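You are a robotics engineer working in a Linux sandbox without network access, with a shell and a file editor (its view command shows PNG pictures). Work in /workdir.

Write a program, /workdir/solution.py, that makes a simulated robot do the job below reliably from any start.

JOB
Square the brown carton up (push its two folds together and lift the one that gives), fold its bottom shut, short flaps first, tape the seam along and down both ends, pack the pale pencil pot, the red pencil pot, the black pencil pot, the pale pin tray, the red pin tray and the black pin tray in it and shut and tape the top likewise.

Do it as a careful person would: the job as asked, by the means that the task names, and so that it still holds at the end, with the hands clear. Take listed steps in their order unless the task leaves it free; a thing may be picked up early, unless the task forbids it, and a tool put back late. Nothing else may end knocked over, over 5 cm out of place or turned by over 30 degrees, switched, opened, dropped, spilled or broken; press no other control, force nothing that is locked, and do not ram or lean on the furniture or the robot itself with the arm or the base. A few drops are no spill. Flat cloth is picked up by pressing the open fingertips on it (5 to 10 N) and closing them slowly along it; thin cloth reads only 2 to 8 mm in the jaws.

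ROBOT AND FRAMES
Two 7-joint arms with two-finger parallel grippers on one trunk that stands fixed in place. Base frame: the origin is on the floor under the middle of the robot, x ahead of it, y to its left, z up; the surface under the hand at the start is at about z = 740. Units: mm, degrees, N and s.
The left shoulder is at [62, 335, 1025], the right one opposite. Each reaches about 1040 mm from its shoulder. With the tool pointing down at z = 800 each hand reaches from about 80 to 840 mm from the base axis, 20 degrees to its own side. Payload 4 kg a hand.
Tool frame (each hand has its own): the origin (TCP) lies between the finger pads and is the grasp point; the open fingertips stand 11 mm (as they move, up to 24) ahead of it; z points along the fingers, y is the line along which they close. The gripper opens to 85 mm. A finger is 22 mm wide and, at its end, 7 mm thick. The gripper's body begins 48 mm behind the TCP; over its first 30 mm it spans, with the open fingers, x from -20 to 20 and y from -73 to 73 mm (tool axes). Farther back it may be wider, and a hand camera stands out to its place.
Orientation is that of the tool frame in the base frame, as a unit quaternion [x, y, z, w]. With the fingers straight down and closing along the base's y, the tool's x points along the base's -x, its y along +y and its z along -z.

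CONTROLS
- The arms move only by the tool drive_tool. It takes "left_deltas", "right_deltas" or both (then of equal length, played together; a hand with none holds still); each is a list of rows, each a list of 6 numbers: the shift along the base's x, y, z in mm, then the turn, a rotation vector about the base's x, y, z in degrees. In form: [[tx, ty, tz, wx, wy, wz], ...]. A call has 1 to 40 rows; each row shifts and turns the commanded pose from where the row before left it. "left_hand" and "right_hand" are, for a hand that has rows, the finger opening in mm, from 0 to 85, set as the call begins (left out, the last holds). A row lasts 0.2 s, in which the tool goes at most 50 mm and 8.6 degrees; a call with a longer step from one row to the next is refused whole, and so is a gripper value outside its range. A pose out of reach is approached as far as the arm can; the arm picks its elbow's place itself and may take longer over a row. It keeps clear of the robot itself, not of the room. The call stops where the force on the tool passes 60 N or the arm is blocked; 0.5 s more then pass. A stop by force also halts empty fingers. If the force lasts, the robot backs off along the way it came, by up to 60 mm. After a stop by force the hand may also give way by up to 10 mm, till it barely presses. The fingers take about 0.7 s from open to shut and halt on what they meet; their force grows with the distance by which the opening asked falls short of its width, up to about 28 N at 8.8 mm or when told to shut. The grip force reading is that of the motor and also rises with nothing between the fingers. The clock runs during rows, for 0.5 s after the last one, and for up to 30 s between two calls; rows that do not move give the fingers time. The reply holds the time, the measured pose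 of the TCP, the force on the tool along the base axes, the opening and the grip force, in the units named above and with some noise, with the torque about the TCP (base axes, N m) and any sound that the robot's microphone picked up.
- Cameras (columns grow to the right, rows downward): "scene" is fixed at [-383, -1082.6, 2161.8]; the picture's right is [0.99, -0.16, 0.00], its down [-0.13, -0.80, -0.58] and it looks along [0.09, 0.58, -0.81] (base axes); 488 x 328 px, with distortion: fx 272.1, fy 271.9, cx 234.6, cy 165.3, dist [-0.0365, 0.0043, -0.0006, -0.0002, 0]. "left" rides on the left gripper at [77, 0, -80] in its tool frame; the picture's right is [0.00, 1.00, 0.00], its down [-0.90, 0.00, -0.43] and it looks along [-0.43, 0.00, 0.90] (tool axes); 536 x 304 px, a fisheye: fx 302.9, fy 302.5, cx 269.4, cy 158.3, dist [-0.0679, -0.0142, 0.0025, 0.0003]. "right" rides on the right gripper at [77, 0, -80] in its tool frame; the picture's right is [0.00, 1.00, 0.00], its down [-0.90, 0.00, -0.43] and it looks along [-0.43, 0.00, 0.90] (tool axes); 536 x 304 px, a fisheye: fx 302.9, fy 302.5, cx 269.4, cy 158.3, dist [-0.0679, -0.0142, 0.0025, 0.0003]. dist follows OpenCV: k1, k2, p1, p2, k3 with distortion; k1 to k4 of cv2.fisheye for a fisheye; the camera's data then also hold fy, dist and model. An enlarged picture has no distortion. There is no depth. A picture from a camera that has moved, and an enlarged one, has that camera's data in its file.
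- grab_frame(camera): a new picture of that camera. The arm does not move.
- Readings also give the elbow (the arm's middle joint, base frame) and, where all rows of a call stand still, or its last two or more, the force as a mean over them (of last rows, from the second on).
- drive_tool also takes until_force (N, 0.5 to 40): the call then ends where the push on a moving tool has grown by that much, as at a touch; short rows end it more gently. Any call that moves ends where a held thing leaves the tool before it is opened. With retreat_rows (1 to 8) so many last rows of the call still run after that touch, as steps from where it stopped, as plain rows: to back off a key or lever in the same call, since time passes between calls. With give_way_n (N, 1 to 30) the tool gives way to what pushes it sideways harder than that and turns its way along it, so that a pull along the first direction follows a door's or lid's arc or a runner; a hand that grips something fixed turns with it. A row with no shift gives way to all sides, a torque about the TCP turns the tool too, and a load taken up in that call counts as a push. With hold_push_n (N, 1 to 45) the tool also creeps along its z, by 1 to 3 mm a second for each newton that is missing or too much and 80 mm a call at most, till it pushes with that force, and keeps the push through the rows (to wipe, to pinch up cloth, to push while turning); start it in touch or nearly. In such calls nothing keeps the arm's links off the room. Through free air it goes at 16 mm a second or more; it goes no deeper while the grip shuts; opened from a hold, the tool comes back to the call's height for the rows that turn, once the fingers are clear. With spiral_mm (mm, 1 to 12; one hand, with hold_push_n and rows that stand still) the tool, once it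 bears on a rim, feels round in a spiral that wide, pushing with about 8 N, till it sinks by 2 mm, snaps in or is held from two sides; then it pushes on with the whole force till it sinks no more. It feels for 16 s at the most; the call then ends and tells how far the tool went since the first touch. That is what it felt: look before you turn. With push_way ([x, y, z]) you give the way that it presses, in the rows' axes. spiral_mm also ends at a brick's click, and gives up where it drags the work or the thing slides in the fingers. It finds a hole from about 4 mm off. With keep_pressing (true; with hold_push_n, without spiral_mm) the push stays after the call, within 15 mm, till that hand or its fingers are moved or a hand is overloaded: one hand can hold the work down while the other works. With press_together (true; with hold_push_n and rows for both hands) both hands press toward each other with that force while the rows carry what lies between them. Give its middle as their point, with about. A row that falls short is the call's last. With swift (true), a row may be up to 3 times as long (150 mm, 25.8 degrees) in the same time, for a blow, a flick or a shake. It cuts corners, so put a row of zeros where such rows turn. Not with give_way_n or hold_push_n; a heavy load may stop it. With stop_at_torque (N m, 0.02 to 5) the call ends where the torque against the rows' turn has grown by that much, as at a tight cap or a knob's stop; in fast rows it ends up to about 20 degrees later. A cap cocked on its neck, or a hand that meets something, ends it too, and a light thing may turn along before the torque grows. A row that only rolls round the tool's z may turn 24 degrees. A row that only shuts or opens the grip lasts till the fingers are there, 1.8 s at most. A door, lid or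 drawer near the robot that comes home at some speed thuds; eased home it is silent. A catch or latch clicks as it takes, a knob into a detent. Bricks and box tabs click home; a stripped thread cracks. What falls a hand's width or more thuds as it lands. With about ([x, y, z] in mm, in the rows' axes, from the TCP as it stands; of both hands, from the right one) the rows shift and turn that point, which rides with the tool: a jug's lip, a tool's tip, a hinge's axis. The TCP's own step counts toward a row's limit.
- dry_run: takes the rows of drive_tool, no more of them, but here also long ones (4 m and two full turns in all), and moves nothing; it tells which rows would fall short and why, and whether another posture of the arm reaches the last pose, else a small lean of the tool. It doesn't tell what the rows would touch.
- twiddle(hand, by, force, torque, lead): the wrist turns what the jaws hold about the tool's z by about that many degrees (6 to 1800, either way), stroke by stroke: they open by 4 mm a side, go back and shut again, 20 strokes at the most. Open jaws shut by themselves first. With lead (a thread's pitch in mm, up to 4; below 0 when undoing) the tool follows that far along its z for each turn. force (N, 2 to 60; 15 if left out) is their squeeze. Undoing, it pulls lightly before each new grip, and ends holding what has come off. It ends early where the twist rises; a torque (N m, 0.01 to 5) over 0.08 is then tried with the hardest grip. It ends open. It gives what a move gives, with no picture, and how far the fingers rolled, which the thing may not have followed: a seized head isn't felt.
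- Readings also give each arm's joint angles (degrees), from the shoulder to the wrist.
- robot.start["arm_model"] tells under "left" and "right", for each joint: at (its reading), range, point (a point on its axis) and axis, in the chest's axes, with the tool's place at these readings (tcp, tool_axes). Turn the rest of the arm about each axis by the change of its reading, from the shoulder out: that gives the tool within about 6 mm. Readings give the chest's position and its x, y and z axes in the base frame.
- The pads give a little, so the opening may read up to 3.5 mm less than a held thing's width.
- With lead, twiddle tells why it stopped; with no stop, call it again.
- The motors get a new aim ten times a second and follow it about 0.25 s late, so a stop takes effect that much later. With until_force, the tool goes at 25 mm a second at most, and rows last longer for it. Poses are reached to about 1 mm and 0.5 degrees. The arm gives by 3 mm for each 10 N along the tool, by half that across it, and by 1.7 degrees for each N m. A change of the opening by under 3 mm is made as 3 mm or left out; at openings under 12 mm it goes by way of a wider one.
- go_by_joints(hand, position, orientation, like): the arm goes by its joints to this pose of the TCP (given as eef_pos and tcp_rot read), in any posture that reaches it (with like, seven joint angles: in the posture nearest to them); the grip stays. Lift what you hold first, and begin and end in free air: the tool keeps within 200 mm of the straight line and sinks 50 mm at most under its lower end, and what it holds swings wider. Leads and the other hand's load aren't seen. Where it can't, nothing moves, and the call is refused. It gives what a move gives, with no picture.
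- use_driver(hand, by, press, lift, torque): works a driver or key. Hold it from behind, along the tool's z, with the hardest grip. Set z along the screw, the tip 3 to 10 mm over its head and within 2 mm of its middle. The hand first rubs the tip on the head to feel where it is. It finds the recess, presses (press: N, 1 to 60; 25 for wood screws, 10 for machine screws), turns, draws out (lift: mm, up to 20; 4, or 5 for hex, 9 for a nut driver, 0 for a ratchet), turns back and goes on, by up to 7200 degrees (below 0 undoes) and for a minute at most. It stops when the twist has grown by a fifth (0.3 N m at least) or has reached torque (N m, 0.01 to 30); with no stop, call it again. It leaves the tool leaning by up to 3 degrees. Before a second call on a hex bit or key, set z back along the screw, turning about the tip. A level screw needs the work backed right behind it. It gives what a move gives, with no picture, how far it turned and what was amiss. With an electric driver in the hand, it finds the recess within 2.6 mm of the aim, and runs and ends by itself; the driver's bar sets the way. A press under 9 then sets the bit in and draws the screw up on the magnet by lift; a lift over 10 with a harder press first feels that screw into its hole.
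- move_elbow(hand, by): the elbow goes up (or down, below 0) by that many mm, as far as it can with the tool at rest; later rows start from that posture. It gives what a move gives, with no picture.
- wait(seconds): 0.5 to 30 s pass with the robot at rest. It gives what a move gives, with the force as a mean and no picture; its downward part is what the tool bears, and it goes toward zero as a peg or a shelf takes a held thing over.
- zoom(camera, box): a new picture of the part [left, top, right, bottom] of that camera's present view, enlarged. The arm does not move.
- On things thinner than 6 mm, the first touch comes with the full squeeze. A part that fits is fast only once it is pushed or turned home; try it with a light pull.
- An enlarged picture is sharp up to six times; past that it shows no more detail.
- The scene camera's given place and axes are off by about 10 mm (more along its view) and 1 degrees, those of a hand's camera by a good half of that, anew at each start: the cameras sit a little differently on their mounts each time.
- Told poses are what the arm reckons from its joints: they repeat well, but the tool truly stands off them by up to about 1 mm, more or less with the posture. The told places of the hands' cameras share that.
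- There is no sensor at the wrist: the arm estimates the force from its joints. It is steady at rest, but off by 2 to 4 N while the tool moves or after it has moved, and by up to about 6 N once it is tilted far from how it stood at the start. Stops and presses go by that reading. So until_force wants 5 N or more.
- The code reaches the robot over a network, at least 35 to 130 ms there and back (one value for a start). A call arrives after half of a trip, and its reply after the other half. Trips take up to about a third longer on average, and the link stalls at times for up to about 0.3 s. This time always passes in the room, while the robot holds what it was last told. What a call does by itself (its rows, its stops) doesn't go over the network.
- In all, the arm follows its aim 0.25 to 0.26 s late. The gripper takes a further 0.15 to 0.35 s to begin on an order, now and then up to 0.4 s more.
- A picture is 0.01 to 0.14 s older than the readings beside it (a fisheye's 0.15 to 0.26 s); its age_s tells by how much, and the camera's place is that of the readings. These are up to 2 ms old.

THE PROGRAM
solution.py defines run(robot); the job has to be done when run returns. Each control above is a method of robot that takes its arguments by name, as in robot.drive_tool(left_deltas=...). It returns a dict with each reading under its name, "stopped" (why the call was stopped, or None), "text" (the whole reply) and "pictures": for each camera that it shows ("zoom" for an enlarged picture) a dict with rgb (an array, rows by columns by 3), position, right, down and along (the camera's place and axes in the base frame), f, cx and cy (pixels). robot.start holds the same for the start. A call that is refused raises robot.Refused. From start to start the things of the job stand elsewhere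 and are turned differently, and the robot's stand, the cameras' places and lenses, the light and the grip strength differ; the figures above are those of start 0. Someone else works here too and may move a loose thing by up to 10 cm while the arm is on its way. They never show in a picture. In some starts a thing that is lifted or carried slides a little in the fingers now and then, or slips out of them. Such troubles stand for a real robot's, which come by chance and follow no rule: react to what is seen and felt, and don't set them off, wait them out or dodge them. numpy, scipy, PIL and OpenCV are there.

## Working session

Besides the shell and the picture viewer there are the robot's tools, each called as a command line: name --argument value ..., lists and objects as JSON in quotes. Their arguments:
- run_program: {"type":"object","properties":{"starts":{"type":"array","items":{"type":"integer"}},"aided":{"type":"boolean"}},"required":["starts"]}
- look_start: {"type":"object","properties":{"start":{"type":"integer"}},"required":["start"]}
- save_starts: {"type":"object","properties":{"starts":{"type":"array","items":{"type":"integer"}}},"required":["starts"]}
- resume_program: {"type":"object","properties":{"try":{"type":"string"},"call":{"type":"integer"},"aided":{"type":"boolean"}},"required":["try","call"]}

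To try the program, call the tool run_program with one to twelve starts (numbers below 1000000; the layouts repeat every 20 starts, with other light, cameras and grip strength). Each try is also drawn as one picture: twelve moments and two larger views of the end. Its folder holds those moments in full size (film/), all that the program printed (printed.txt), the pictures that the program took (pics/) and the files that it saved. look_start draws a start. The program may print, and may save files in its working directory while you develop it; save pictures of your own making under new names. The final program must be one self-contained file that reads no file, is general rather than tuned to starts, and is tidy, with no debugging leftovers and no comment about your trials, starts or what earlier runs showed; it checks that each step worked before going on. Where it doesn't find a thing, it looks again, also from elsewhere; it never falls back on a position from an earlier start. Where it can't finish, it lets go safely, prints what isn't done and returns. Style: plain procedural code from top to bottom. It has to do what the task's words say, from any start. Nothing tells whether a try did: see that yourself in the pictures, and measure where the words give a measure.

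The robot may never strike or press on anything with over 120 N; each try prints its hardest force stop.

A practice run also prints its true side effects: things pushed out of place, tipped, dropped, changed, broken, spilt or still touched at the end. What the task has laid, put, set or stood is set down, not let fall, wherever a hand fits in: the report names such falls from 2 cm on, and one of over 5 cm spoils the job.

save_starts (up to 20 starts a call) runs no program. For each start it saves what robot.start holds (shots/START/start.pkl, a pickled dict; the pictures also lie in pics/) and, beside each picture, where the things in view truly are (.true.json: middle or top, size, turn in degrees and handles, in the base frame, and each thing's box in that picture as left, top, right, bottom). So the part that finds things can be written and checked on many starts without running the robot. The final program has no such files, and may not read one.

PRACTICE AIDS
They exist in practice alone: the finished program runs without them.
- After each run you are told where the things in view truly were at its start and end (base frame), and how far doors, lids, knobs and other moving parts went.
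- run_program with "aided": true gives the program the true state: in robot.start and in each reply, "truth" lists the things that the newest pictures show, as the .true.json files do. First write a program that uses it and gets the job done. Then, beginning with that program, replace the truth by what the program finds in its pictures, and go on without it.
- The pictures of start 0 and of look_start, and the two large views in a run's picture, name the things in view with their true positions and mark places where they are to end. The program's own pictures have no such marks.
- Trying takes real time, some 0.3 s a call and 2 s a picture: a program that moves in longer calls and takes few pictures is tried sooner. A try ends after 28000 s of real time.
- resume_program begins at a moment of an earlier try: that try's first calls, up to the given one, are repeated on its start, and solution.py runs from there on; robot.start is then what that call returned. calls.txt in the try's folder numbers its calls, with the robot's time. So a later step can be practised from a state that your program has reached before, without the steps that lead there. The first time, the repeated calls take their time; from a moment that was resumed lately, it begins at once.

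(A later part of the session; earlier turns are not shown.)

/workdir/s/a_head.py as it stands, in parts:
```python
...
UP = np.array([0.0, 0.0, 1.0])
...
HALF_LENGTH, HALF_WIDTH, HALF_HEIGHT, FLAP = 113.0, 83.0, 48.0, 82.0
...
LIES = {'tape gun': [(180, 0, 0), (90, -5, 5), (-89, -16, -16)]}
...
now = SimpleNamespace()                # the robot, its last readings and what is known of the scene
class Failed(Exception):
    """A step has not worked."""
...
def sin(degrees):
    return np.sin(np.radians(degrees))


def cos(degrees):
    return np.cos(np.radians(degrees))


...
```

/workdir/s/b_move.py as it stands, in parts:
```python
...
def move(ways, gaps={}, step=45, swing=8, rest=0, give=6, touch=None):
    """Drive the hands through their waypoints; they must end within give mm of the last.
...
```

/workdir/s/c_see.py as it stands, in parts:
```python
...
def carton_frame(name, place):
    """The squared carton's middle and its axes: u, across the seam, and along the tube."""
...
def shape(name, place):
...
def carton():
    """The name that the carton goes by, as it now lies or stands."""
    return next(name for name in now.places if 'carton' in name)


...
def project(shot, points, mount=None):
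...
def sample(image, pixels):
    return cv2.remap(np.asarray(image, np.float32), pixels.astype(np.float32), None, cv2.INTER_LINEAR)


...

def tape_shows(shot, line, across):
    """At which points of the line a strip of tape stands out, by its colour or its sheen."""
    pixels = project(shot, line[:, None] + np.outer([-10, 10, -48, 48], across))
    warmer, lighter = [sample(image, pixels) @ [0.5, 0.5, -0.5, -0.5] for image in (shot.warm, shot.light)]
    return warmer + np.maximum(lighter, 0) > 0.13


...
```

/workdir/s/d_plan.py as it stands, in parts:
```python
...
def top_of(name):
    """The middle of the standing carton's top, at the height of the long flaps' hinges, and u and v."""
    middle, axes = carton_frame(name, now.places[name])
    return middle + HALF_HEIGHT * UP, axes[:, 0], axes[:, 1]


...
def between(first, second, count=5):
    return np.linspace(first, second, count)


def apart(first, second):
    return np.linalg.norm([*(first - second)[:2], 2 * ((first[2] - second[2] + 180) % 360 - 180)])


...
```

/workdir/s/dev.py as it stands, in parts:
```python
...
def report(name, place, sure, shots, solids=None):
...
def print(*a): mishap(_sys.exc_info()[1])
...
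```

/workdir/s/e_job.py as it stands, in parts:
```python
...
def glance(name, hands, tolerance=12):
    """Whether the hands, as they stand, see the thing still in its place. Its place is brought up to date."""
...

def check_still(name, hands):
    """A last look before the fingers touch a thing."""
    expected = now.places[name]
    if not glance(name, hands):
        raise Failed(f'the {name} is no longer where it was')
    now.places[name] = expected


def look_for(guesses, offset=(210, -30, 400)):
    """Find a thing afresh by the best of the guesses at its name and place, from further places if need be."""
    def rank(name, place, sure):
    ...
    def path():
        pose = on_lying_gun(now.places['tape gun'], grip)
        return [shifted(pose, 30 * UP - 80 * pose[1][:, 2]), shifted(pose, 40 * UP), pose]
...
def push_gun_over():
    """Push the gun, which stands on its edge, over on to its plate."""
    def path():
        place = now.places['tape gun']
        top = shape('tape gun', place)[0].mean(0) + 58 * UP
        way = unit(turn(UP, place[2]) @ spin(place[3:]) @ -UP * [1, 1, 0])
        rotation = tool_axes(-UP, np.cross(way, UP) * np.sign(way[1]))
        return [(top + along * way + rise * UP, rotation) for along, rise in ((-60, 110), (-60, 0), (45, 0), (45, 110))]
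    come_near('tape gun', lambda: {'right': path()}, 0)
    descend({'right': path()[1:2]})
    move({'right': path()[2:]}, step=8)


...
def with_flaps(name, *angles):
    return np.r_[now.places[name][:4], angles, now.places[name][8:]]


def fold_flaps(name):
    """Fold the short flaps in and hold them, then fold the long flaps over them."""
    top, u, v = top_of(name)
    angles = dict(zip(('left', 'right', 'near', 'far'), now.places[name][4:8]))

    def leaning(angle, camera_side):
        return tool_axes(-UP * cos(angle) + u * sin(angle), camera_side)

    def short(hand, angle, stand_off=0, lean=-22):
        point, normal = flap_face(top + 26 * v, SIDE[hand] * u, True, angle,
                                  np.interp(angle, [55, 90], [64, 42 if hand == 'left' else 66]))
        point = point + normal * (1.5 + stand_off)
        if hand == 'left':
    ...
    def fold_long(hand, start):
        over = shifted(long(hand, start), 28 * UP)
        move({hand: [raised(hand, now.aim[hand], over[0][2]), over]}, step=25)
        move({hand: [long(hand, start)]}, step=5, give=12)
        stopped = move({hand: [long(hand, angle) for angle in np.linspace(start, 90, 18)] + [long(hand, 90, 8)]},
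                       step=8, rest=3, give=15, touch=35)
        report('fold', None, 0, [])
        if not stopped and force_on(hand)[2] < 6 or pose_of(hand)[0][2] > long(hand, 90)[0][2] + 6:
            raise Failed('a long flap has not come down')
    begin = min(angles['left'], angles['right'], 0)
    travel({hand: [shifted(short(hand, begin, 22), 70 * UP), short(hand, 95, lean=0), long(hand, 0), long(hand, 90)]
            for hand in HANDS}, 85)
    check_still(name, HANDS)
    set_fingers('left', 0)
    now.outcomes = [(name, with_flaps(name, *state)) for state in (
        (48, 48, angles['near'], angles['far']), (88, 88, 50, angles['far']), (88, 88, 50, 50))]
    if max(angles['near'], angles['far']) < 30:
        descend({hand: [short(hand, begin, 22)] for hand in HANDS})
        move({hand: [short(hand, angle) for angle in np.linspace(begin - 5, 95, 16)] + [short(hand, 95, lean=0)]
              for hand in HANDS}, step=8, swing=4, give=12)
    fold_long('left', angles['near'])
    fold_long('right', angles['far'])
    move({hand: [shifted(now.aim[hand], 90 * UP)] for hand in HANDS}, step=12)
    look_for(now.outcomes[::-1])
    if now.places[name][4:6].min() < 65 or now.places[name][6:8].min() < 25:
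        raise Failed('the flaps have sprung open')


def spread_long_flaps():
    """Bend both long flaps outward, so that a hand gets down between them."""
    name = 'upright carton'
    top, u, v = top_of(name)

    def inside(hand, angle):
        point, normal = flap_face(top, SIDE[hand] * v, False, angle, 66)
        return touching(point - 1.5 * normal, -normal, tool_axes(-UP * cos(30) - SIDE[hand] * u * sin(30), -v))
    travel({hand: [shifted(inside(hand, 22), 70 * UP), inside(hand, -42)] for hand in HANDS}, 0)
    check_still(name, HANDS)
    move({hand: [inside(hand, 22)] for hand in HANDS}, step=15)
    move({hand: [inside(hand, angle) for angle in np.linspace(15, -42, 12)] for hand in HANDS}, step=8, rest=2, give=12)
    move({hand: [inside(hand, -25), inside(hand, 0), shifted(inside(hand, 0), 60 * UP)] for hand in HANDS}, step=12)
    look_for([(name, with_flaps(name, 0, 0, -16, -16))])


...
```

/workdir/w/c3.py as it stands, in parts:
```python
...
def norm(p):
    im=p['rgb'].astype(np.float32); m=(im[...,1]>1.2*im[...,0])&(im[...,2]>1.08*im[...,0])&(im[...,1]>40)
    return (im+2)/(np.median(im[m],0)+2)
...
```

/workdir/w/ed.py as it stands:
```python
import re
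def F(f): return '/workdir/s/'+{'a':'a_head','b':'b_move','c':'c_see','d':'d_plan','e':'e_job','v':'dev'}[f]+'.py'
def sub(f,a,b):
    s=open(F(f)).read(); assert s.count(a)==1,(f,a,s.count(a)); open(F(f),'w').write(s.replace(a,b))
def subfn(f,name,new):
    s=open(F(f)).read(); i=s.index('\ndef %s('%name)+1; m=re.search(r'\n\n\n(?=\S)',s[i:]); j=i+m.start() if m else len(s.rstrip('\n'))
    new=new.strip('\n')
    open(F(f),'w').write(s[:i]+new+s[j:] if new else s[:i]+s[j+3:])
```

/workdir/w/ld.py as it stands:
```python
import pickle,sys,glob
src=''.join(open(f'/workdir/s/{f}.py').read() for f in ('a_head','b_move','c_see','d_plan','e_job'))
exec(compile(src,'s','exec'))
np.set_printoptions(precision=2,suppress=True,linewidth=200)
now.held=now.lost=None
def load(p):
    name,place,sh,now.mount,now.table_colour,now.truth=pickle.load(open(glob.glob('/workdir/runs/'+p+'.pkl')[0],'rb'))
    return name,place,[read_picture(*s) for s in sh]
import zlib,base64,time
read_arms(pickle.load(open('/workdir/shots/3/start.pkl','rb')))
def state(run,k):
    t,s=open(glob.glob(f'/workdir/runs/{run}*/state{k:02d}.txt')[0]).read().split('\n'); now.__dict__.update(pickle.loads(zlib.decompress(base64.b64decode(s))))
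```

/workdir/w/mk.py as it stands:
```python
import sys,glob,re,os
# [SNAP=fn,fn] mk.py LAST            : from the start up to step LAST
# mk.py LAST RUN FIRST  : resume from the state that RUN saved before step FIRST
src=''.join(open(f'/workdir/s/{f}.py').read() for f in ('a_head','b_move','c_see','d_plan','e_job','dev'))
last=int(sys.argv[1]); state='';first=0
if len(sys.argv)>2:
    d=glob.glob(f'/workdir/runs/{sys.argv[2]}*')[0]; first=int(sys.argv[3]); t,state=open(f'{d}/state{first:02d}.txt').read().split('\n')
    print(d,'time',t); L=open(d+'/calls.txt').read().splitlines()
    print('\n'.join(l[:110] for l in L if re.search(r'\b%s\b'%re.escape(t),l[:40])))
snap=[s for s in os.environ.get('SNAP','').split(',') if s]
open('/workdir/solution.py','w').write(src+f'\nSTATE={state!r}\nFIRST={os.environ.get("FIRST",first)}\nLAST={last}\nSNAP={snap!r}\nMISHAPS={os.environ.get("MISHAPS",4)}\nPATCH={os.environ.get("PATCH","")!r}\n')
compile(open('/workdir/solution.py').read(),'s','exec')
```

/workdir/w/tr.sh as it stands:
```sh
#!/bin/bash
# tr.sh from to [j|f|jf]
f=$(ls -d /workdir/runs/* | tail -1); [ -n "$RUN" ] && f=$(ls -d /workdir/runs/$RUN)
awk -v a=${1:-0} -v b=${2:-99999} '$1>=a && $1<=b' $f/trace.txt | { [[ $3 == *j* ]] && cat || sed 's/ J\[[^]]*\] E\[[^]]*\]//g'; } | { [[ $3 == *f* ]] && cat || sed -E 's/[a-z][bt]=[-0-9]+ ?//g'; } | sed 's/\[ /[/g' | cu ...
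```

```bash
cd /workdir/w; cat > t10.py <<'E'
from ld import *
from multiprocessing import Pool
D=pickle.load(open('flaps.pkl','rb'))
def scan(name,place,shots):
    middle,axes=carton_frame(name,place); top=middle+HALF_HEIGHT*UP; u,v=axes[:,0],axes[:,1]
    angles=np.arange(-36,67); R=[]
    for out,hinge,half in [(s*u,111*s*u-4*UP,77*v) for s in (-1,1)]+[(s*v,81*s*v,108*u) for s in (-1,1)]:
        rim=np.array([(-1,25),(-1,FLAP),(0,FLAP),(1,FLAP),(1,25)])
        edges=between(rim[:-1],rim[1:],16)
        ways=np.outer(cos(angles),UP)-np.outer(sin(angles),out)
        points=top+hinge+edges[...,:1]*half+edges[...,1:]*ways[:,None,None]
        S=[]
        for shot in shots:
            px=project(shot,points); al=px[:,-1:]-px[:,:1]; n=al[...,::-1]*[1,-1]/np.linalg.norm(al,axis=-1,keepdims=True)
            im=np.dstack([shot.light,2*shot.warm])
            prof=np.array([sample(im,(px+k*n).reshape(-1,64,2)) for k in (-2,-1,0,1,2)]).reshape(5,-1,16,4,2)
            c=np.minimum(np.linalg.norm(np.clip(prof[2:]-prof[:-2],-.2,.2).mean(2),axis=-1),.2)/.2   # 3, ang, edge
            S.append((c[1],c.max(0),sample(shot.clear,px.reshape(-1,64,2)).reshape(-1,16,4).mean(1)))
        R.append(S)
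    return np.array(R)
def job(d):
    name,place,sh=load(d[1])
    return scan(name,place,sh)
if __name__=='__main__':
    with Pool(2) as p: R=p.map(job,D)
    pickle.dump(np.array(R),open('/tmp/prof.pkl','wb'))
E
time python3 t10.py; cat > t11.py <<'E'
import pickle,numpy as np,itertools
np.set_printoptions(precision=2,suppress=True,linewidth=200)
D=pickle.load(open('flaps.pkl','rb')); R=pickle.load(open('/tmp/prof.pkl','rb')); ANG=np.arange(-36,67,1.0)
for mode in (0,1):
  for ks in ((0,1),(2,3)):
    E=[];T=[];B=[]
    for d,r in zip(D,R):
        for i in ks:
            k=('left','right','near','far')[i]
            if k not in d[2]: continue
            s=r[i][:,mode].mean((0,2)); s=np.convolve(s,[.25,.5,.25],'same')
            E.append(ANG[s.argmax()]-d[2][k]); T.append(d[2][k]); B.append(s.max())
    E=np.array(E);T=np.array(T);B=np.array(B)
    for lo,hi in ((-30,-8),(-8,20),(20,70),(70,89),(89,100)):
        m=(T>lo)&(T<=hi)
        if m.any(): print(mode,ks,lo,'%.1f/%.1f bad %d/%d'%(np.median(E[m]),np.percentile(np.abs(E[m]),90),(np.abs(E[m])>6).sum(),m.sum()),np.percentile(B[m],[0,5,50,95,100]))
E
python3 t11.py
```

```text
0 (0, 1) -8 -1.0/3.0 bad 0/316 [0.27 0.54 0.78 0.93 0.99]
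0 (0, 1) 20 -0.2/1.8 bad 0/28 [0.69 0.7  0.8  0.94 0.96]
0 (0, 1) 70 -30.8/48.4 bad 120/120 [0.24 0.39 0.51 0.57 0.59]
0 (0, 1) 89 -38.9/109.0 bad 160/160 [0.14 0.18 0.53 0.63 0.7 ]
0 (2, 3) -30 0.2/1.4 bad 0/144 [0.6  0.73 0.91 1.   1.  ]
0 (2, 3) -8 -0.2/1.9 bad 0/200 [0.29 0.38 0.83 0.98 0.99]
0 (2, 3) 20 -2.4/3.1 bad 0/120 [0.65 0.7  0.86 0.96 0.97]
0 (2, 3) 89 -72.3/83.2 bad 160/160 [0.13 0.16 0.53 0.66 0.73]
1 (0, 1) -8 -1.0/3.0 bad 6/316 [0.33 0.62 0.88 0.99 1.  ]
1 (0, 1) 20 -0.6/2.2 bad 0/28 [0.77 0.79 0.91 0.99 1.  ]
1 (0, 1) 70 -28.2/49.4 bad 120/120 [0.28 0.46 0.56 0.62 0.63]
1 (0, 1) 89 -38.0/110.0 bad 160/160 [0.18 0.22 0.59 0.67 0.73]
1 (2, 3) -30 0.2/1.9 bad 0/144 [0.72 0.78 0.96 1.   1.  ]
1 (2, 3) -8 -0.7/2.0 bad 0/200 [0.42 0.45 0.92 1.   1.  ]
1 (2, 3) 20 -2.5/4.1 bad 0/120 [0.71 0.79 0.93 0.99 1.  ]
1 (2, 3) 89 -72.3/83.2 bad 160/160 [0.15 0.18 0.57 0.7  0.82]
real	0m8.356s
user	0m13.940s
sys	0m0.616s
```

```bash
cd /workdir/w; cat > e1.py <<'E'
from ed import *
sub('c','''def tape_shows(''','''def flap_angles(name, shots):
    """The upper flaps' angles: those at which their free edges stand out best. A short flap may be hidden."""
    top, u, v = top_of(name)
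    angles, rim = np.arange(-36, 67), np.array([(-1, 25), (-1, FLAP), (0, FLAP), (1, FLAP), (1, 25)])
    edges, found = between(rim[:-1], rim[1:], 16), []
    for out, hinge, half, least in [(-u, -111 * u - 4 * UP, 77 * v, 0.72), (u, 111 * u - 4 * UP, 77 * v, 0.72),
                                    (-v, -81 * v, 108 * u, 0), (v, 81 * v, 108 * u, 0)]:
        ways, contrasts = np.outer(cos(angles), UP) - np.outer(sin(angles), out), []
        for shot in shots:
            pixels = project(shot, top + hinge + edges[..., :1] * half + edges[..., 1:] * ways[:, None, None])
            along = pixels[:, -1:] - pixels[:, :1]
            across = along[..., ::-1] * [1, -1] / np.linalg.norm(along, axis=-1, keepdims=True)
            first, second = [sample(np.dstack([5 * shot.light, 10 * shot.warm]), side.reshape(len(angles), -1, 2))
                             for side in (pixels - across, pixels + across)]
            change = np.clip(second - first, -1, 1).reshape(pixels.shape).mean(1)
            contrasts.append(np.minimum(np.linalg.norm(change, axis=-1), 1).mean(1))
        contrast = np.convolve(np.mean(contrasts, axis=0), [0.25, 0.5, 0.25], 'same')
        found.append(angles[contrast.argmax()] if contrast.max() > least else 88)
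    return np.array(found)


def tape_shows(''')
sub('e','''def fold_flaps(name):
    """Fold the short flaps in and hold them, then fold the long flaps over them."""
    top, u, v = top_of(name)
    angles = dict(zip(('left', 'right', 'near', 'far'), now.places[name][4:8]))
''','''def look_at_flaps(name, *expected):
    """Find the carton afresh. Returns its upper flaps' angles: left, right, near and far."""
    look_for([(name, with_flaps(name, *(expected or now.places[name][4:8])))])
    now.places[name] = with_flaps(name, *flap_angles(name, now.shots))
    report(name, now.places[name], 0, [])
    return now.places[name][4:8]


def fold_flaps(name):
    """Fold the short flaps in and hold them, then fold the long flaps over them."""
    left, right, near, far = look_at_flaps(name)
    top, u, v = top_of(name)
''')
sub('e',"begin = min(angles['left'], angles['right'], 0)","begin = min(left, right, 0)")
sub('e','''    now.outcomes = [(name, with_flaps(name, *state)) for state in (
        (48, 48, angles['near'], angles['far']), (88, 88, 50, angles['far']), (88, 88, 50, 50))]
    if max(angles['near'], angles['far']) < 30:''','''    now.outcomes = [(name, with_flaps(name, *state)) for state in ((48, 48, near, far), (88, 88, 50, far), (88, 88, 50, 50))]
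    if max(near, far) < 30:''')
sub('e',"fold_long('left', angles['near'])","fold_long('left', near)")
sub('e',"fold_long('right', angles['far'])","fold_long('right', far)")
sub('e','''    look_for(now.outcomes[::-1])
    if now.places[name][4:6].min() < 65 or now.places[name][6:8].min() < 25:
        raise Failed('the flaps have sprung open')''','''    if look_at_flaps(name, 88, 88, 50, 50).min() < 25:
        raise Failed('the flaps have sprung open')
    now.places[name][4:6] = 88''')
sub('e','''    look_for([(name, with_flaps(name, 0, 0, -16, -16))])''','''    if look_at_flaps(name, 0, 0, -16, -16)[2:].max() > -5:
        raise Failed('a long flap has not stayed out')''')
E
python3 e1.py; cat > t12.py <<'E'
from ld import *
D=pickle.load(open('flaps.pkl','rb')); from collections import Counter; C=Counter()
for key,p,a,pl in D:
    if a['near']>85: continue
    name,place,sh=load(p); now.places={name:place}; f=flap_angles(name,sh)
    for k,x in zip(('left','right','near','far'),f):
        if k in a:
            ok=abs(x-a[k])<6; C[k,round(a[k]/20)*20,bool(ok)]+=1
            if not ok and x!=88: print(p,k,x,a[k])
print(sorted(C.items()))
E
python3 t12.py; python3 lint.py; cd ..; grep -n "!!" runs/078_start28/log.txt | cut -c1-200; RUN=078_start28 w/tr.sh 470 508 j
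```

```text
078_start26/v056 right -6 -0.0
[(('far', -20, True), 76), (('far', 0, True), 96), (('far', 40, True), 59), (('far', 60, True), 1), (('left', 0, False), 38), (('left', 0, True), 120), (('left', 60, False), 2), (('left', 60, True), 12), (('left', 80, True), 60), (('near', -20, True), 68), (('near', 0, True), 104), (('near', 60, True), 60), (('right', 0, False), 55), (('right', 0, True), 103), (('right', 60, False), 2), (('right', 60, True), 12), (('right', 80, True), 60)]
undefined set()
unused ['run'] []
long [(232, 126), (1027, 126), (1217, 126), (1671, 126)] 1893
38:!! 263 tape_seam:1677>lay_tape:1638>carry_gun:1410>move:290>check_hold:262 the tape gun has slipped out of the fingers
81:!! 506 tape_seam:1677>lay_tape:1652>press:1633 the roller does not find the carton
475.6 go_by_joints:3 L[430 -272 1090] F[0 1 0] g85 J[37 37 -28 60 2 55 27] E[264 182 1362] |lw=89 [355 -337 869] y-84 t90 [475 -650 1010] y98 t90
477.0 lay_tape:35 L[429 -272 1025] F[0 0 1] g80 J[36 39 -28 70 2 43 28] E[275 181 1354] |lw=89 [355 -337 869] y-84 t90 [475 -650 1010] y98 t90
481.7 lay_tape:38 L[431 -274 934] F[-2 3 20] g83 J[35 44 -28 79 3 28 30] E[302 167 1328] |lw=89 [356 -337 869] y-84 t90 [475 -650 1010] y98 t90
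483.1 lay_tape:40 R[464 -612 1015] F[1 -2 -5] g22 J[79 -79 70 93 -135 -72 -1] E[-12 -736 1108] |lw=89 [356 -337 869] y-84 t90 [466 -600 964] y98 t90
484.6 lay_tape:41 R[463 -599 1015] F[0 -2 -4] g22 J[78 -79 70 95 -135 -71 -3] E[-15 -735 1110] |lw=89 [356 -337 869] y-84 t90 [465 -588 964] y98 t90
487.0 lay_tape:42 R[460 -582 1022] F[1 -4 -3] g22 J[78 -78 69 98 -136 -69 -5] E[-18 -733 1120] |lw=89 [356 -337 869] y-84 t90 [462 -571 971] y98 t90
488.2 lay_tape:42 R[460 -580 1023] F[0 -6 -3] g22 J[78 -77 69 99 -135 -69 -5] E[-19 -732 1123] |lw=89 [356 -337 869] y-84 t90 [462 -570 971] y98 t90 heard: rip
489.4 lay_tape:42 R[461 -579 1023] F[2 -7 -4] g22 J[78 -77 69 99 -135 -68 -6] E[-19 -731 1124] |lw=89 [356 -337 869] y-84 t90 [462 -569 971] y98 t90
490.5 lay_tape:42 R[460 -579 1023] F[2 -7 -3] g22 J[77 -77 69 99 -135 -68 -6] E[-20 -731 1124] |lw=89 [356 -337 869] y-84 t90 [462 -569 971] y97 t90
493.1 lay_tape:43 R[460 -578 1062] F[1 -7 -5] g22 J[78 -74 66 95 -138 -72 -6] E[-13 -725 1149] |lw=89 [356 -337 869] y-84 t90 [462 -569 1010] y98 t89 heard: rip
496.7 lay_tape:44 R[459 -563 1091] F[0 -1 -5] g22 J[78 -70 64 95 -139 -72 -8] E[-12 -716 1177] |lw=89 [356 -337 869] y-84 t90 [461 -555 1039] y99 t89 heard: rip
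498.8 lay_tape:45 R[460 -570 1076] F[0 -3 -4] g22 J[78 -71 65 96 -138 -72 -7] E[-12 -719 1167] |lw=89 [356 -337 869] y-84 t90 [462 -562 1024] y99 t89
500.2 lay_tape:45 R[459 -571 1071] F[0 -4 -4] g22 J[78 -71 65 97 -137 -71 -7] E[-14 -720 1165] |lw=89 [356 -337 869] y-84 t90 [461 -564 1019] y99 t89
501.6 lay_tape:45 R[460 -570 1066] F[0 -4 -5] g22 J[78 -72 65 97 -137 -71 -7] E[-14 -720 1164] |lw=89 [356 -337 869] y-84 t90 [462 -563 1014] y99 t89
502.9 lay_tape:45 R[460 -571 1061] F[0 -5 -4] g22 J[78 -72 66 98 -137 -70 -7] E[-16 -721 1160] |lw=89 [356 -337 869] y-84 t90 [462 -564 1009] y99 t89
504.3 lay_tape:45 R[459 -570 1056] F[0 -4 -3] g22 J[78 -72 66 98 -136 -70 -7] E[-17 -722 1157] |lw=89 [356 -337 869] y-84 t90 [461 -563 1004] y99 t89
505.7 lay_tape:45 R[459 -570 1053] F[1 -4 -1] g22 J[78 -73 66 99 -136 -69 -7] E[-18 -722 1155] |lw=89 [356 -337 869] y-84 t90 [461 -563 1001] y99 t89
507.0 withdraw:9 L[429 -272 952] F[-1 1 0] g80 J[36 43 -28 76 3 33 29] E[296 169 1334] R[460 -570 1053] F[0 -1 -2] g22 J[78 -73 66 98 -136 -70 -7] E[-16 -723 1154] |lw=89 [355 -334 869] y-84 t90 [462 -562 1001] y99 t89 STOP stopped in row 5 (left hand): the he
507.8 withdraw:9 L[429 -272 960] F[0 2 0] g80 J[36 43 -28 76 3 34 29] E[294 171 1336] |lw=89 [355 -334 869] y-84 t90 [462 -563 1001] y99 t89
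```

```bash
cd /workdir; sed -n 72,100p runs/078_start28/log.txt | cut -c1-170; grep -n "lay_tape:4[0-6]" runs/078_start28/trace.txt | sed -n 14,50p | sed 's/ J\[[^]]*\] E\[[^]]*\]//g; s/[a-z][bt]=[-0-9]* //g' | cut -c1-150
```

```text
  490 roll  0.00 F [-2.4  3.3 19.5] [ 1.7 -7.2 -3.3]
  493 roll  1.00 F [-2.4  3.5 19.6] [ 1.4 -6.8 -4.7]
  497 roll  1.00 F [-2.3  3.  19.4] [-0.4 -1.4 -5.3]
  499 roll  0.00 F [-2.4  2.9 19.3] [ 0.  -3.1 -4.5]
  500 roll  0.00 F [-2.5  3.1 19.5] [ 0.2 -3.6 -3.5]
  502 roll  0.00 F [-2.3  3.1 19.4] [-0.1 -4.1 -5.4]
  503 roll  0.00 F [-2.4  3.  19.4] [-0.2 -4.8 -3.5]
  504 roll  0.00 F [-2.4  3.  19.4] [ 0.4 -4.5 -3.2]
  506 roll  0.00 F [-2.5  3.1 19.5] [ 0.9 -4.2 -1.4]
!! 506 tape_seam:1677>lay_tape:1652>press:1633 the roller does not find the carton
  518 height [  78  -70   64   94 -139  -73   -7] 1150.00 
  528 grip [-1.4 -0.4 -0.5 -0.4  0.2 -1.2] 1.00 true centre [-1.2 -0.4  1.4] handle [-1.2 -0.3 -0.2]
  537 tape gun [ 483.6 -660.4   11.7] 0.85 err [1.6 1.6 0.7]
  563 inverted carton [ 437 -327  -84    1   88   88   43   41    1    2    4    1] 0.89 err [0.  0.9 0. ] lb=90 rb=90 fb=90 bb=90 lt=0 lw=89
  563 inverted carton [ 437 -326  -84    1   90   90   89   90    1    1    4    1] 0.95 err [-0.1  1.4  0. ] lb=90 rb=90 fb=90 bb=90 lt=0 lw=89
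  563 inverted carton [ 437 -326  -84    1   90   90   89   90    1    1    4    1] 0.95 err [-0.1  1.4  0. ] lb=90 rb=90 fb=90 bb=90 lt=0 lw=89
  569 inverted carton [ 436 -326  -84    1   90   90   77   73    2    1    3    3] 0.91 err [-1.   1.7  0. ] rb=90 lb=90 fb=90 bb=90 lt=0 rt=1 lw=89
  569 inverted carton [ 436 -326  -84    1   90   90   77   73    2    1    3    3] 0.91 err [-1.   1.7  0. ] rb=90 lb=90 fb=90 bb=90 lt=0 rt=1 lw=89
  569 tape [0.1 0.  1. ] 0.00 
  586 tape gun [ 482.9 -660.9   11.4] 0.92 err [0.9 1.1 0.4]
  588 tape gun [ 483.8 -660.8   11.9] 0.83 err [1.8 1.2 0.9]
  594 height [  68  -81  113  110 -127  -20 -136] 960.82 
  602 grip [1.5 0.  1.1 0.4 0.2 0.1] 1.00 true centre [1.1 0.5 1.2] handle [0.3 0.2 0.4]
  607 inverted carton [ 436 -328  -84    1   90   90   82   88    2    1    3    3] 0.95 err [-1.4 -0.   0. ] lb=90 fb=90 bb=90 rb=90 lw=89
  615 roll  0.00 F [-1.9  6.5 21.2] [ 1.6 -2.8 -2.5]
  618 roll  1.00 F [-1.9  7.  21.2] [  2.2 -11.1  -4.4]
  620 roll  1.00 F [-2.   7.1 21.3] [ 0.5 -9.3 -4.8]
  624 roll  1.00 F [-1.7  6.2 20.5] [ 0.1 -2.5 -4.2]
  626 roll  0.00 F [-1.6  5.9 20.4] [ 1.3 -2.9  7.5]
145:505.7 lay_tape:45 R[ 459 -570 1053] F[ 1 -4 -1] g22 |lw=89 [ 356 -337 869] y-84 t90 [ 461 -563 1001] y99 t89
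179:613.5 lay_tape:40 R[ 460 -596 1014] F[ 0 -3 -5] g22 |lw=89 [ 356 -334 869] y-84 t90 [ 460 -586 963] y97 t89
180:615.1 lay_tape:41 R[ 459 -584 1014] F[ 2 -3 -2] g22 |lw=89 [ 356 -334 869] y-84 t90 [ 460 -573 963] y97 t89
181:617.5 lay_tape:42 R[ 457 -572 1022] F[ 2 -11 -4] g22 |lw=89 [ 356 -334 869] y-84 t90 [ 458 -564 971] y97 t89 heard: rip
182:620.2 lay_tape:43 R[ 456 -571 1061] F[ 0 -9 -5] g22 |lw=89 [ 356 -334 869] y-84 t90 [ 457 -563 1009] y98 t89 heard: rip
183:624.0 lay_tape:44 R[ 455 -547 1089] F[ 0 -2 -4] g22 |lw=89 [ 356 -334 869] y-84 t90 [ 456 -540 1037] y98 t89 heard: rip
184:626.2 lay_tape:45 R[ 456 -554 1079] F[ 1 -3 8] g22 |lw=89 [ 356 -334 869] y-84 t90 [ 456 -545 1028] y98 t89
185:627.3 lay_tape:45 R[ 456 -553 1080] F[ 2 -2 4] g22 |lw=89 [ 356 -334 869] y-84 t90 [ 456 -544 1028] y98 t89
186:632.5 lay_tape:46 R[ 445 -451 1080] F[ 1 -2 4] g22 |lw=89 [ 356 -334 869] y-84 t90 [ 445 -442 1029] y98 t89 heard: rip, rip, rip
380:1287.0 lay_tape:40 R[ 504 -608 934] F[ 0 -2 -4] g22 |lw=89 [ 546 -326 790] y-81 t90 [ 505 -597 884] y100 t90
381:1288.6 lay_tape:41 R[ 502 -596 935] F[ 1 -4 -4] g22 |lw=89 [ 546 -326 790] y-81 t90 [ 502 -585 884] y100 t90
382:1291.2 lay_tape:42 R[ 500 -584 942] F[ 2 -10 -5] g22 |lw=89 [ 546 -326 790] y-81 t90 [ 501 -575 892] y100 t90 heard: rip
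383:1294.0 lay_tape:43 R[ 499 -583 981] F[ 1 -10 -5] g22 |lw=89 [ 546 -326 790] y-81 t90 [ 500 -575 930] y100 t90 heard: rip
384:1297.6 lay_tape:44 R[ 496 -559 1010] F[ 0 -3 -4] g22 |lw=89 [ 546 -326 790] y-81 t90 [ 498 -552 958] y101 t90 heard: rip
385:1299.8 lay_tape:45 R[ 497 -566 1000] F[ 0 -5 6] g22 |lw=89 [ 546 -326 790] y-81 t90 [ 498 -557 949] y101 t89
386:1301.0 lay_tape:45 R[ 497 -566 1000] F[ 0 -5 5] g22 |lw=89 [ 546 -326 790] y-81 t90 [ 498 -556 949] y101 t89
387:1306.1 lay_tape:46 R[ 480 -464 1000] F[ 1 -4 4] g22 |lw=89 [ 546 -326 790] y-81 t90 [ 481 -454 949] y101 t89 heard: rip, rip, rip
```

```bash
cd /workdir; sed -n 36,71p runs/078_start28/log.txt | cut -c1-170; for s in 23 25 26 27 31 33 34 36 37 22 38; do grep -h "grip" runs/078_start$s/log.txt | grep -o "true centre.*" ; done | awk '{gsub(/[][]/," "); printf "%s %s %s | ", $3,$4,$5} END{print ""}'
```

```text
  255 tape gun [ 486.  -661.3   12.8] 0.82 err [1.  1.7 0.8]
  260 height [  68  -81  112  110 -128  -22 -134] 980.82 
!! 263 tape_seam:1677>lay_tape:1638>carry_gun:1410>move:290>check_hold:262 the tape gun has slipped out of the fingers
  298 inverted carton [ 438 -339  -83    1   88   88   50   46    1    1    3    1] 0.95 err [0.1 0.8 0. ] lb=88 rb=88 fb=52 bb=46 lt=0 lw=89
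  298 inverted carton [ 438 -339  -83    1   88   88   50   46    1    1    3    1] 0.95 err [0.1 0.8 0. ] lb=88 rb=88 fb=52 bb=46 lt=0 lw=89
  309 tape gun [ 485.5 -687.8   21.1] 0.37 err [ 4.5 15.2 -0.9]
  309 tape gun [ 493.  -709.9   21.1  180.    -0.    -0. ] 0.37 err [12.  -6.9 -0.9]
  309 tape gun [ 482.  -703.4   22.3   90.    -5.     5. ] 0.84 err [ 1.  -0.4  0.3]
  309 tape gun [ 486.1 -694.3 -152.7  -89.   -16.   -16. ] 0.41 err [   5.1    8.7 -174.7]
  309 tape gun [ 482.  -703.4   22.3   90.    -5.     5. ] 0.84 err [ 1.  -0.4  0.3]
  325 tape gun [ 480.7 -704.2   22.3   90.1   -5.1    5.1] 0.88 err [-0.3 -1.2  0.3]
  342 tape gun [ 450.8 -642.7   47.5   90.    -5.1    5.1] 0.88 err [2.8 0.3 0.5]
  342 tape gun [ 445.  -628.1   48. ] 0.43 err [-3.  14.9  1. ]
  342 tape gun [ 463.2 -678.4   35.5  180.    -0.    -0. ] 0.36 err [ 15.2 -35.4 -11.5]
  342 tape gun [ 450.8 -642.6   47.5   90.    -5.     5. ] 0.88 err [2.8 0.4 0.5]
  342 tape gun [ 429.4 -668.6   45.   -89.   -16.   -16. ] 0.44 err [-18.6 -25.6  -2. ]
  342 tape gun [ 450.8 -642.7   47.5   90.    -5.1    5.1] 0.88 err [2.8 0.3 0.5]
  361 tape gun [ 448.8 -645.4   47.2   90.    -5.1    5.1] 0.85 err [ 0.8 -2.4  0.2]
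  378 tape gun [ 400.7 -602.7   70.5   89.9   -5.1    5.1] 0.95 err [3.7 2.3 0.5]
  378 tape gun [ 400.7 -602.7   70.5   89.9   -5.1    5.1] 0.95 err [3.7 2.3 0.5]
  385 tape gun [ 399.1 -605.6   70.2   89.9   -5.1    5.1] 0.90 err [ 2.1 -0.6  0.2]
  402 tape gun [ 349.6 -580.9   72.3   90.    -5.1    5.1] 0.52 err [20.6  4.1  0.3]
  402 tape gun [ 329.5 -584.6   72.2] 0.99 err [0.5 0.4 0.2]
  402 tape gun [ 329.5 -584.6   72.2] 0.99 err [0.5 0.4 0.2]
  412 tape gun [ 328.3 -584.8   72.3] 0.98 err [-0.7  0.2  0.3]
  414 tape gun [ 328.6 -584.8   72.4] 0.99 err [-0.4  0.2  0.4]
  427 tape gun [ 406.4 -583.    45.6] 0.94 err [-0.6  0.   0.6]
  447 tape gun [ 407.5 -582.    45.7] 0.95 err [0.5 1.  0.7]
  449 tape gun [ 407.8 -582.2   46. ] 0.84 err [0.8 0.8 1. ]
  455 height [  69  -93   99   97 -135  -62 -104] 1150.00 
  468 grip [ 0.3  0.1  2.8  0.2 -0.3  0.2] 1.00 true centre [0.  0.6 1.5] handle [-0.3 -0.2  0.3]
  477 inverted carton [ 436 -329  -84    1   88   88   50   44    1    1    3    1] 1.00 err [-0.3  0.8  0. ] lb=88 fb=52 bb=46 rb=88 lt=0 lw=89
  485 roll  0.00 F [-2.2  3.1 19.4] [-0.1 -1.5 -4.3]
  487 roll  0.00 F [-2.3  3.1 19.5] [ 0.8 -3.9 -2.7]
  488 roll  1.00 F [-2.3  3.3 19.5] [ 0.5 -6.5 -3.2]
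  489 roll  0.00 F [-2.4  3.3 19.5] [ 1.6 -6.6 -3.9]
0.4 -0.3 0.2 | 0.5 -1.7 0.6 | -0. -1.9 0.6 | 0.3 -0. 0.3 | 0.8 -1.5 -0.1 | 0.6 -1.2 0.8 | 1.1 0.1 1.3 | 0.9 -0.7 1.3 | -0.7 -0.9 0.4 | 0.6 -0.4 1.6 | -0.2 -1. 0.7 | -0.7 0.1 0.1 | 1.8 0.6 0.3 | 2. -1. 0.4 | 1.2 -0.7 -0.6 | 2.5 0.2 -0.2 | 1.5 -1. -0.4 | 2. -0.4 -0.6 | 1.2 -0.4 0.3 | 0.2 -1.5 -0.1 | 0.8 -0.9 0.8 | 1.3 -0.4 0.1 | -0.1 -1.6 0. | 0.6 -1.1 -0.2 | 1.9 -0.1 2.1 | 2. -0.6 3.1 | -0.5 0.4 0. | 2. 0.2 2. | 1.6 -0.2 2.6 | -0.6 0.1 -0. | 1.9 0.1 0.3 | 0.3 -1.2 0.7 | -0.2 -1.3 0.5 | 0.8 -0.4 1.4 | 0.1 -1.8 0.4 | 0.2 -1. -0.3 | -0.1 0.7 2.1 | -0.3 -0.3 1.9 | -0. -0. 2.3 | 0. -0.6 1.5 | -0.3 -0.3 1. | 0.8 0.5 0.6 | 0.7 -1. -0.1 | -0.5 -1.2 -0.6 | 0.5 0.9 0.4 | 1.2 -1. 0.6 | 0.5 -1.4 0.1 | 2.3 0. -0.6 | 2.4 -0.5 -0.4 | 1.3 -0.6 -1.4 | 2.5 0.5 -0.5 | 2.4 -1. 0.5 | 1.2 -0.3 -0.6 | 2.1 0.3 2.1 | 1.7 -0.4 1.5 | -1.5 -0. -1. | 0.4 -0.4 2.3 | 0.7 -1.9 2.3 | -0.2 0.7 1.9 | 
```

```bash
cd /workdir; RUN=078_start28 w/tr.sh 322 400 | cut -c1-170 | grep -v "shoot_from\|go_by\|stand_by"; ls runs/078_start28/v0[12]*gun*png | tr '\n' ' '
```

```text
322.7 come_near:4 R[400 -690 1095] F[0 0 1] g85 |[356 -348 869] y-83 t90
325.3 come_near:4 R[538 -745 966] F[0 -1 -1] g0 |[356 -348 869] y-83 t90
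331.2 push_gun_over:9 R[536 -746 856] F[0 -1 1] g0 |[356 -348 869] y-83 t90
337.4 push_gun_over:10 R[497 -649 967] F[0 -2 0] g0 |[356 -348 869] y-83 t90
357.4 come_near:4 R[416 -719 1094] F[-1 -1 0] g85 |[356 -348 869] y-83 t90
361.0 come_near:4 R[520 -657 968] F[-2 -1 0] g0 |[356 -348 869] y-83 t90
366.9 push_gun_over:9 R[517 -659 857] F[0 0 1] g0 |[356 -348 869] y-83 t90
373.1 push_gun_over:10 R[440 -587 968] F[-1 -2 0] g0 |[356 -345 869] y-83 t90
381.5 come_near:4 R[385 -660 1095] F[1 -2 -1] g85 |[356 -345 869] y-83 t90
385.0 come_near:4 R[469 -588 967] F[-1 -2 1] g0 |[356 -345 869] y-83 t90
390.7 push_gun_over:9 R[467 -590 857] F[-1 0 0] g0 |[356 -345 869] y-83 t90
396.9 push_gun_over:10 R[367 -555 969] F[2 -2 -1] g0 |[355 -337 869] y-84 t90
runs/078_start28/v014_tape_gun.png runs/078_start28/v015_tape_gun.png runs/078_start28/v017_tape_gun.png runs/078_start28/v018_tape_gun.png runs/078_start28/v019_tape_gun.png runs/078_start28/v020_tape_gun.png runs/078_start28/v021_tape_gun.png runs/078_start28/v022_tape_gun.png runs/078_start28/v023_tape_gun.png runs/078_start28/v024_tape_gun.png runs/078_start28/v025_tape_gun.png runs/078_start28/v026_tape_gun.png runs/078_start28/v027_tape_gun.png runs/078_start28/v028_tape_gun.png runs/078_start28/v029_tape_gun.png 
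```

```bash
cd /workdir/w; cat > e2.py <<'E'
from ed import *
subfn('e','check_still','''
def check_still(name, hands):
    """A last look before the fingers touch the standing carton. Returns its top and its axes."""
    expected = now.places[name]
    if not glance(name, hands):
        raise Failed(f'the {name} is no longer where it was')
    moved = apart(now.places[name], expected) > 4
    now.places[name] = np.r_[(now.places[name] if moved else expected)[:3], expected[3:]]
    return top_of(name)
''')
s=open(F('e')).read(); import re
s,n=re.subn(r'\n    check_still\(',r'\n    top, u, v = check_still(',s); print(n); open(F('e'),'w').write(s)
sub('e',"top = shape('tape gun', place)[0].mean(0) + 58 * UP","top = shape('tape gun', place)[0].mean(0) + 69 * UP")
sub('e',"((-60, 110), (-60, 0), (45, 0), (45, 110))]","((-60, 100), (-60, 0), (25, 0), (25, 100))]")
sub('e',"    move({'right': path()[2:]}, step=8)\n","    move({'right': path()[2:]}, step=30)\n")
sub('e','''    now.outcomes = [(name, with_flaps(name, *state)) for state in ((48, 48, near, far), (88, 88, 50, far), (88, 88, 50, 50))]''',
'''    now.outcomes = [(name, with_flaps(name, *angles)) for angles in ((48, 48, near, far), (88, 88, 50, 50))]''')
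E
python3 e2.py; grep -n "check_still" ../s/*.py; cd ..; grep -n " 30[89]\.\| 310\." runs/078_start28/calls.txt | cut -c1-120; FIRST=5 PATCH="now.places['tape gun']=np.r_[482,-703.4,22.3,90,-5,5]; recover_gun()" python3 w/mk.py 5 078_start28 5
```

```text
3
../s/e_job.py:68:def check_still(name, hands):
../s/e_job.py:431:    top, u, v = check_still(name, HANDS)
../s/e_job.py:455:    top, u, v = check_still(name, HANDS)
../s/e_job.py:511:    top, u, v = check_still(name, ['left'])
118:118 308.9 s drive_tool
119:119 309.0 s grab_frame
/workdir/runs/078_start28 time 234.4
88 234.4 s drive_tool
```

resume_program --try "078_start28" --call 119 --aided true

```text
start 28: the program ran to its end; ended at 382 s after 27 calls; force stops 0; side effects: none; picture: runs/079_start28/film.png
truly, at the start (base frame, mm): brown carton middle [346.0, -215.0, 742.0], turned -74.0 degrees; pale pencil pot middle [528.0, 208.0, 775.0], turned 137.0 degrees; brown carton inside top [306.0, -227.0, 823.0], turned -74.0 degrees; red pencil pot middle [618.0, -43.0, 775.0], turned 40.0 degrees; black pencil pot middle [351.0, 46.0, 775.0], turned 90.0 degrees; pale pin tray middle [291.0, 139.0, 757.0], turned 102.0 degrees; red pin tray middle [473.0, 45.0, 757.0], turned -133.0 degrees; black pin tray middle [640.0, 100.0, 757.0], turned -176.0 degrees; leaflet middle [689.0, -332.0, 873.0], turned -90.0 degrees; brown carton back top flap middle [476.0, -344.0, 751.0], turned to 0.0 degrees (shut 90.0, open 0.0); brown carton back wall middle [390.0, -369.0, 751.0], turned to 178.0 degrees (shut 90.0, open 0.0); brown carton front top flap middle [431.0, -190.0, 742.0], turned to 0.0 degrees (shut 90.0, open 0.0); brown carton left top flap middle [419.0, -162.0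, 748.0], turned to 0.0 degrees (shut 90.0, open 0.0); brown carton back bottom flap middle [305.0, -393.0, 751.0], turned to 0.0 degrees (shut 90.0, open 0.0); brown carton left wall middle [338.0, -186.0, 748.0], turned to 2.0 degrees (shut 90.0, open 0.0); brown carton front bottom flap middle [261.0, -240.0, 742.0], turned to 0.0 degrees (shut 90.0, open 0.0)
truly, at the end (base frame, mm): brown carton middle [355.0, -342.0, 869.0], turned -84.0 degrees; pale pencil pot middle [528.0, 208.0, 775.0], turned 137.0 degrees; red pencil pot middle [618.0, -43.0, 775.0], turned 40.0 degrees; black pencil pot middle [351.0, 46.0, 775.0], turned 90.0 degrees; pale pin tray middle [291.0, 139.0, 757.0], turned 102.0 degrees; red pin tray middle [473.0, 45.0, 757.0], turned -133.0 degrees; black pin tray middle [640.0, 100.0, 757.0], turned -176.0 degrees; brown carton right bottom flap middle [445.0, -405.0, 915.0], turned to 87.7 degrees (shut 90.0, open 0.0); brown carton right wall middle [449.0, -446.0, 869.0], turned to 88.9 degrees (shut 90.0, open 0.0); peen hammer middle [328.0, 562.0, 788.0], turned -90.0 degrees; brown carton front bottom flap middle [387.0, -339.0, 942.0], turned to 51.9 degrees (shut 90.0, open 0.0); red tape gun middle [335.0, -584.0, 769.0], turned 71.0 degrees; wire nail middle [432.0, 667.0, 774.0], turned -90.0 degrees; wire nail middle [432.0, 625.0, 774.0], turned -90.0 degrees; wire nail middle [472.0, 667.0, 774.0], turned -90.0 degrees; wire nail middle [472.0, 625.0, 774.0], turned -90.0 degrees
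truly, parts that move: brown carton back top flap turns from 90 (shut) to 0 (open) degrees: 0 at the start, -0.1 to 1.7 on the way, 0.8 at the end; brown carton back wall turns from 90 (shut) to 0 (open) degrees: 178 at the start, 46 to 178 on the way, 91.1 at the end; brown carton front top flap turns from 90 (shut) to 0 (open) degrees: 0 at the start, -0.3 to 1.5 on the way, 0.6 at the end; brown carton left top flap turns from 90 (shut) to 0 (open) degrees: 0 at the start, 0 to 0 on the way, 0 at the end; brown carton back bottom flap turns from 90 (shut) to 0 (open) degrees: 0 at the start, -3.2 to 90.3 on the way, 46.1 at the end; brown carton left wall turns from 90 (shut) to 0 (open) degrees: 2 at the start, 2 to 134 on the way, 88.9 at the end; brown carton front bottom flap turns from 90 (shut) to 0 (open) degrees: 0 at the start, 0 to 90.4 on the way, 51.9 at the end; brown carton left bottom flap turns from 90 (shut) to 0 (open) degrees: 0 at the start, 0 to 94.1 on the way, 88.1 at the end
```

```bash
cd /workdir; cat runs/079_start28/log.txt | cut -c1-150; RUN=079_start28 w/tr.sh 300 400 | cut -c1-170 | grep push
```

```text
  312 tape gun [ 481.1 -704.2   22.4   90.1   -5.     5. ] 0.87 err [ 0.1 -1.2  0.4]
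  324 tape gun [ 459.9 -657.8   40.9   90.    -5.     5. ] 0.90 err [1.9 0.2 0.9]
  324 tape gun [ 456.4 -641.8   41.5] 0.36 err [-1.6 16.2  1.5]
  324 tape gun [ 480.2 -675.1   34.   180.     0.     0. ] 0.29 err [ 22.2 -17.1  -6. ]
  324 tape gun [ 459.9 -657.7   40.9   89.9   -5.     5. ] 0.90 err [1.9 0.3 0.9]
  324 tape gun [ 465.3 -656.8 -142.4  -89.   -16.   -16. ] 0.45 err [  7.3   1.2 177.6]
  324 tape gun [ 459.9 -657.8   40.9   90.    -5.     5. ] 0.90 err [1.9 0.2 0.9]
  340 tape gun [ 457.7 -659.1   40.7   90.1   -5.1    5.1] 0.91 err [-0.3 -1.1  0.7]
  352 tape gun [ 418.  -614.8   62.7   90.    -5.1    5.1] 0.88 err [3.  1.2 0.7]
  352 tape gun [ 408.7 -601.9   63.1] 0.38 err [-6.3 14.1  1.1]
  352 tape gun [ 429.5 -613.2   63.1  180.    -0.    -0. ] 0.46 err [14.5  2.8  1.1]
  352 tape gun [ 418.  -614.7   62.7   89.9   -5.     5. ] 0.88 err [3.  1.3 0.7]
  352 tape gun [ 403.2 -642.5   61.4  -89.   -16.   -16. ] 0.52 err [-11.8 -26.5  -0.6]
  352 tape gun [ 418.  -614.8   62.7   90.    -5.1    5.1] 0.88 err [3.  1.2 0.7]
  370 tape gun [ 416.6 -616.7   62.3   90.    -5.1    5.1] 0.94 err [ 1.6 -0.7  0.3]
  382 tape gun [ 352.6 -586.2   71.9   90.    -5.1    5.1] 0.44 err [17.6 -2.2  0.9]
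  382 tape gun [ 335.6 -584.    71.5] 0.97 err [0.6 0.  0.5]
  382 tape gun [ 335.6 -584.    71.5] 0.97 err [0.6 0.  0.5]
317.9 push_gun_over:9 R[538 -745 867] F[-1 -3 0] g0 |[356 -348 869] y-83 t90
319.8 push_gun_over:10 R[506 -666 968] F[0 -1 1] g0 |[356 -348 869] y-83 t90
345.7 push_gun_over:9 R[525 -680 867] F[0 -2 0] g0 |[356 -348 869] y-83 t90
347.7 push_gun_over:10 R[469 -615 968] F[0 -3 0] g0 |[356 -348 869] y-83 t90
375.1 push_gun_over:9 R[486 -611 866] F[1 1 1] g0 |[356 -348 869] y-83 t90
377.1 push_gun_over:10 R[410 -571 966] F[0 -4 -1] g0 |[355 -342 869] y-84 t90
```

```bash
cd /workdir/w; python3 - <<'E'
from ld import *
ims=[cv2.imread(glob.glob('/workdir/runs/079_start28/v%03d*.png'%k)[0]) for k in (1,2,7,8)]
cv2.imwrite('o.png',np.vstack([np.hstack(ims[:2]),np.hstack(ims[2:])]))
for lie in LIES['tape gun']:
    for s in shape('tape gun',np.r_[0,0,0,lie]): print(lie,s.min(0)-[0,0,740],s.max(0)-[0,0,740])
E
```

```text
(180, 0, 0) [-16.5 -62.5   1. ] [91.5 45.5 49. ]
(180, 0, 0) [-153.    6.   11.] [-23.  28.  39.]
(180, 0, 0) [129.5  38.5   0. ] [153.5  62.5  50. ]
(90, -5, 5) [-17.34 -24.11   5.37] [ 90.    24.08 112.79]
(90, -5, 5) [-151.39  -13.99    1.66] [-19.75  14.06  37.98]
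(90, -5, 5) [134.3  -24.95   0.  ] [158.15  25.1   23.94]
(-89, -16, -16) [-15.65 -24.04   0.  ] [ 91.88  24.03 107.55]
(-89, -16, -16) [-153.17  -14.01    0.99] [-23.65  14.02  66.92]
(-89, -16, -16) [103.09 -24.96 133.35] [126.99  25.06 157.28]
```

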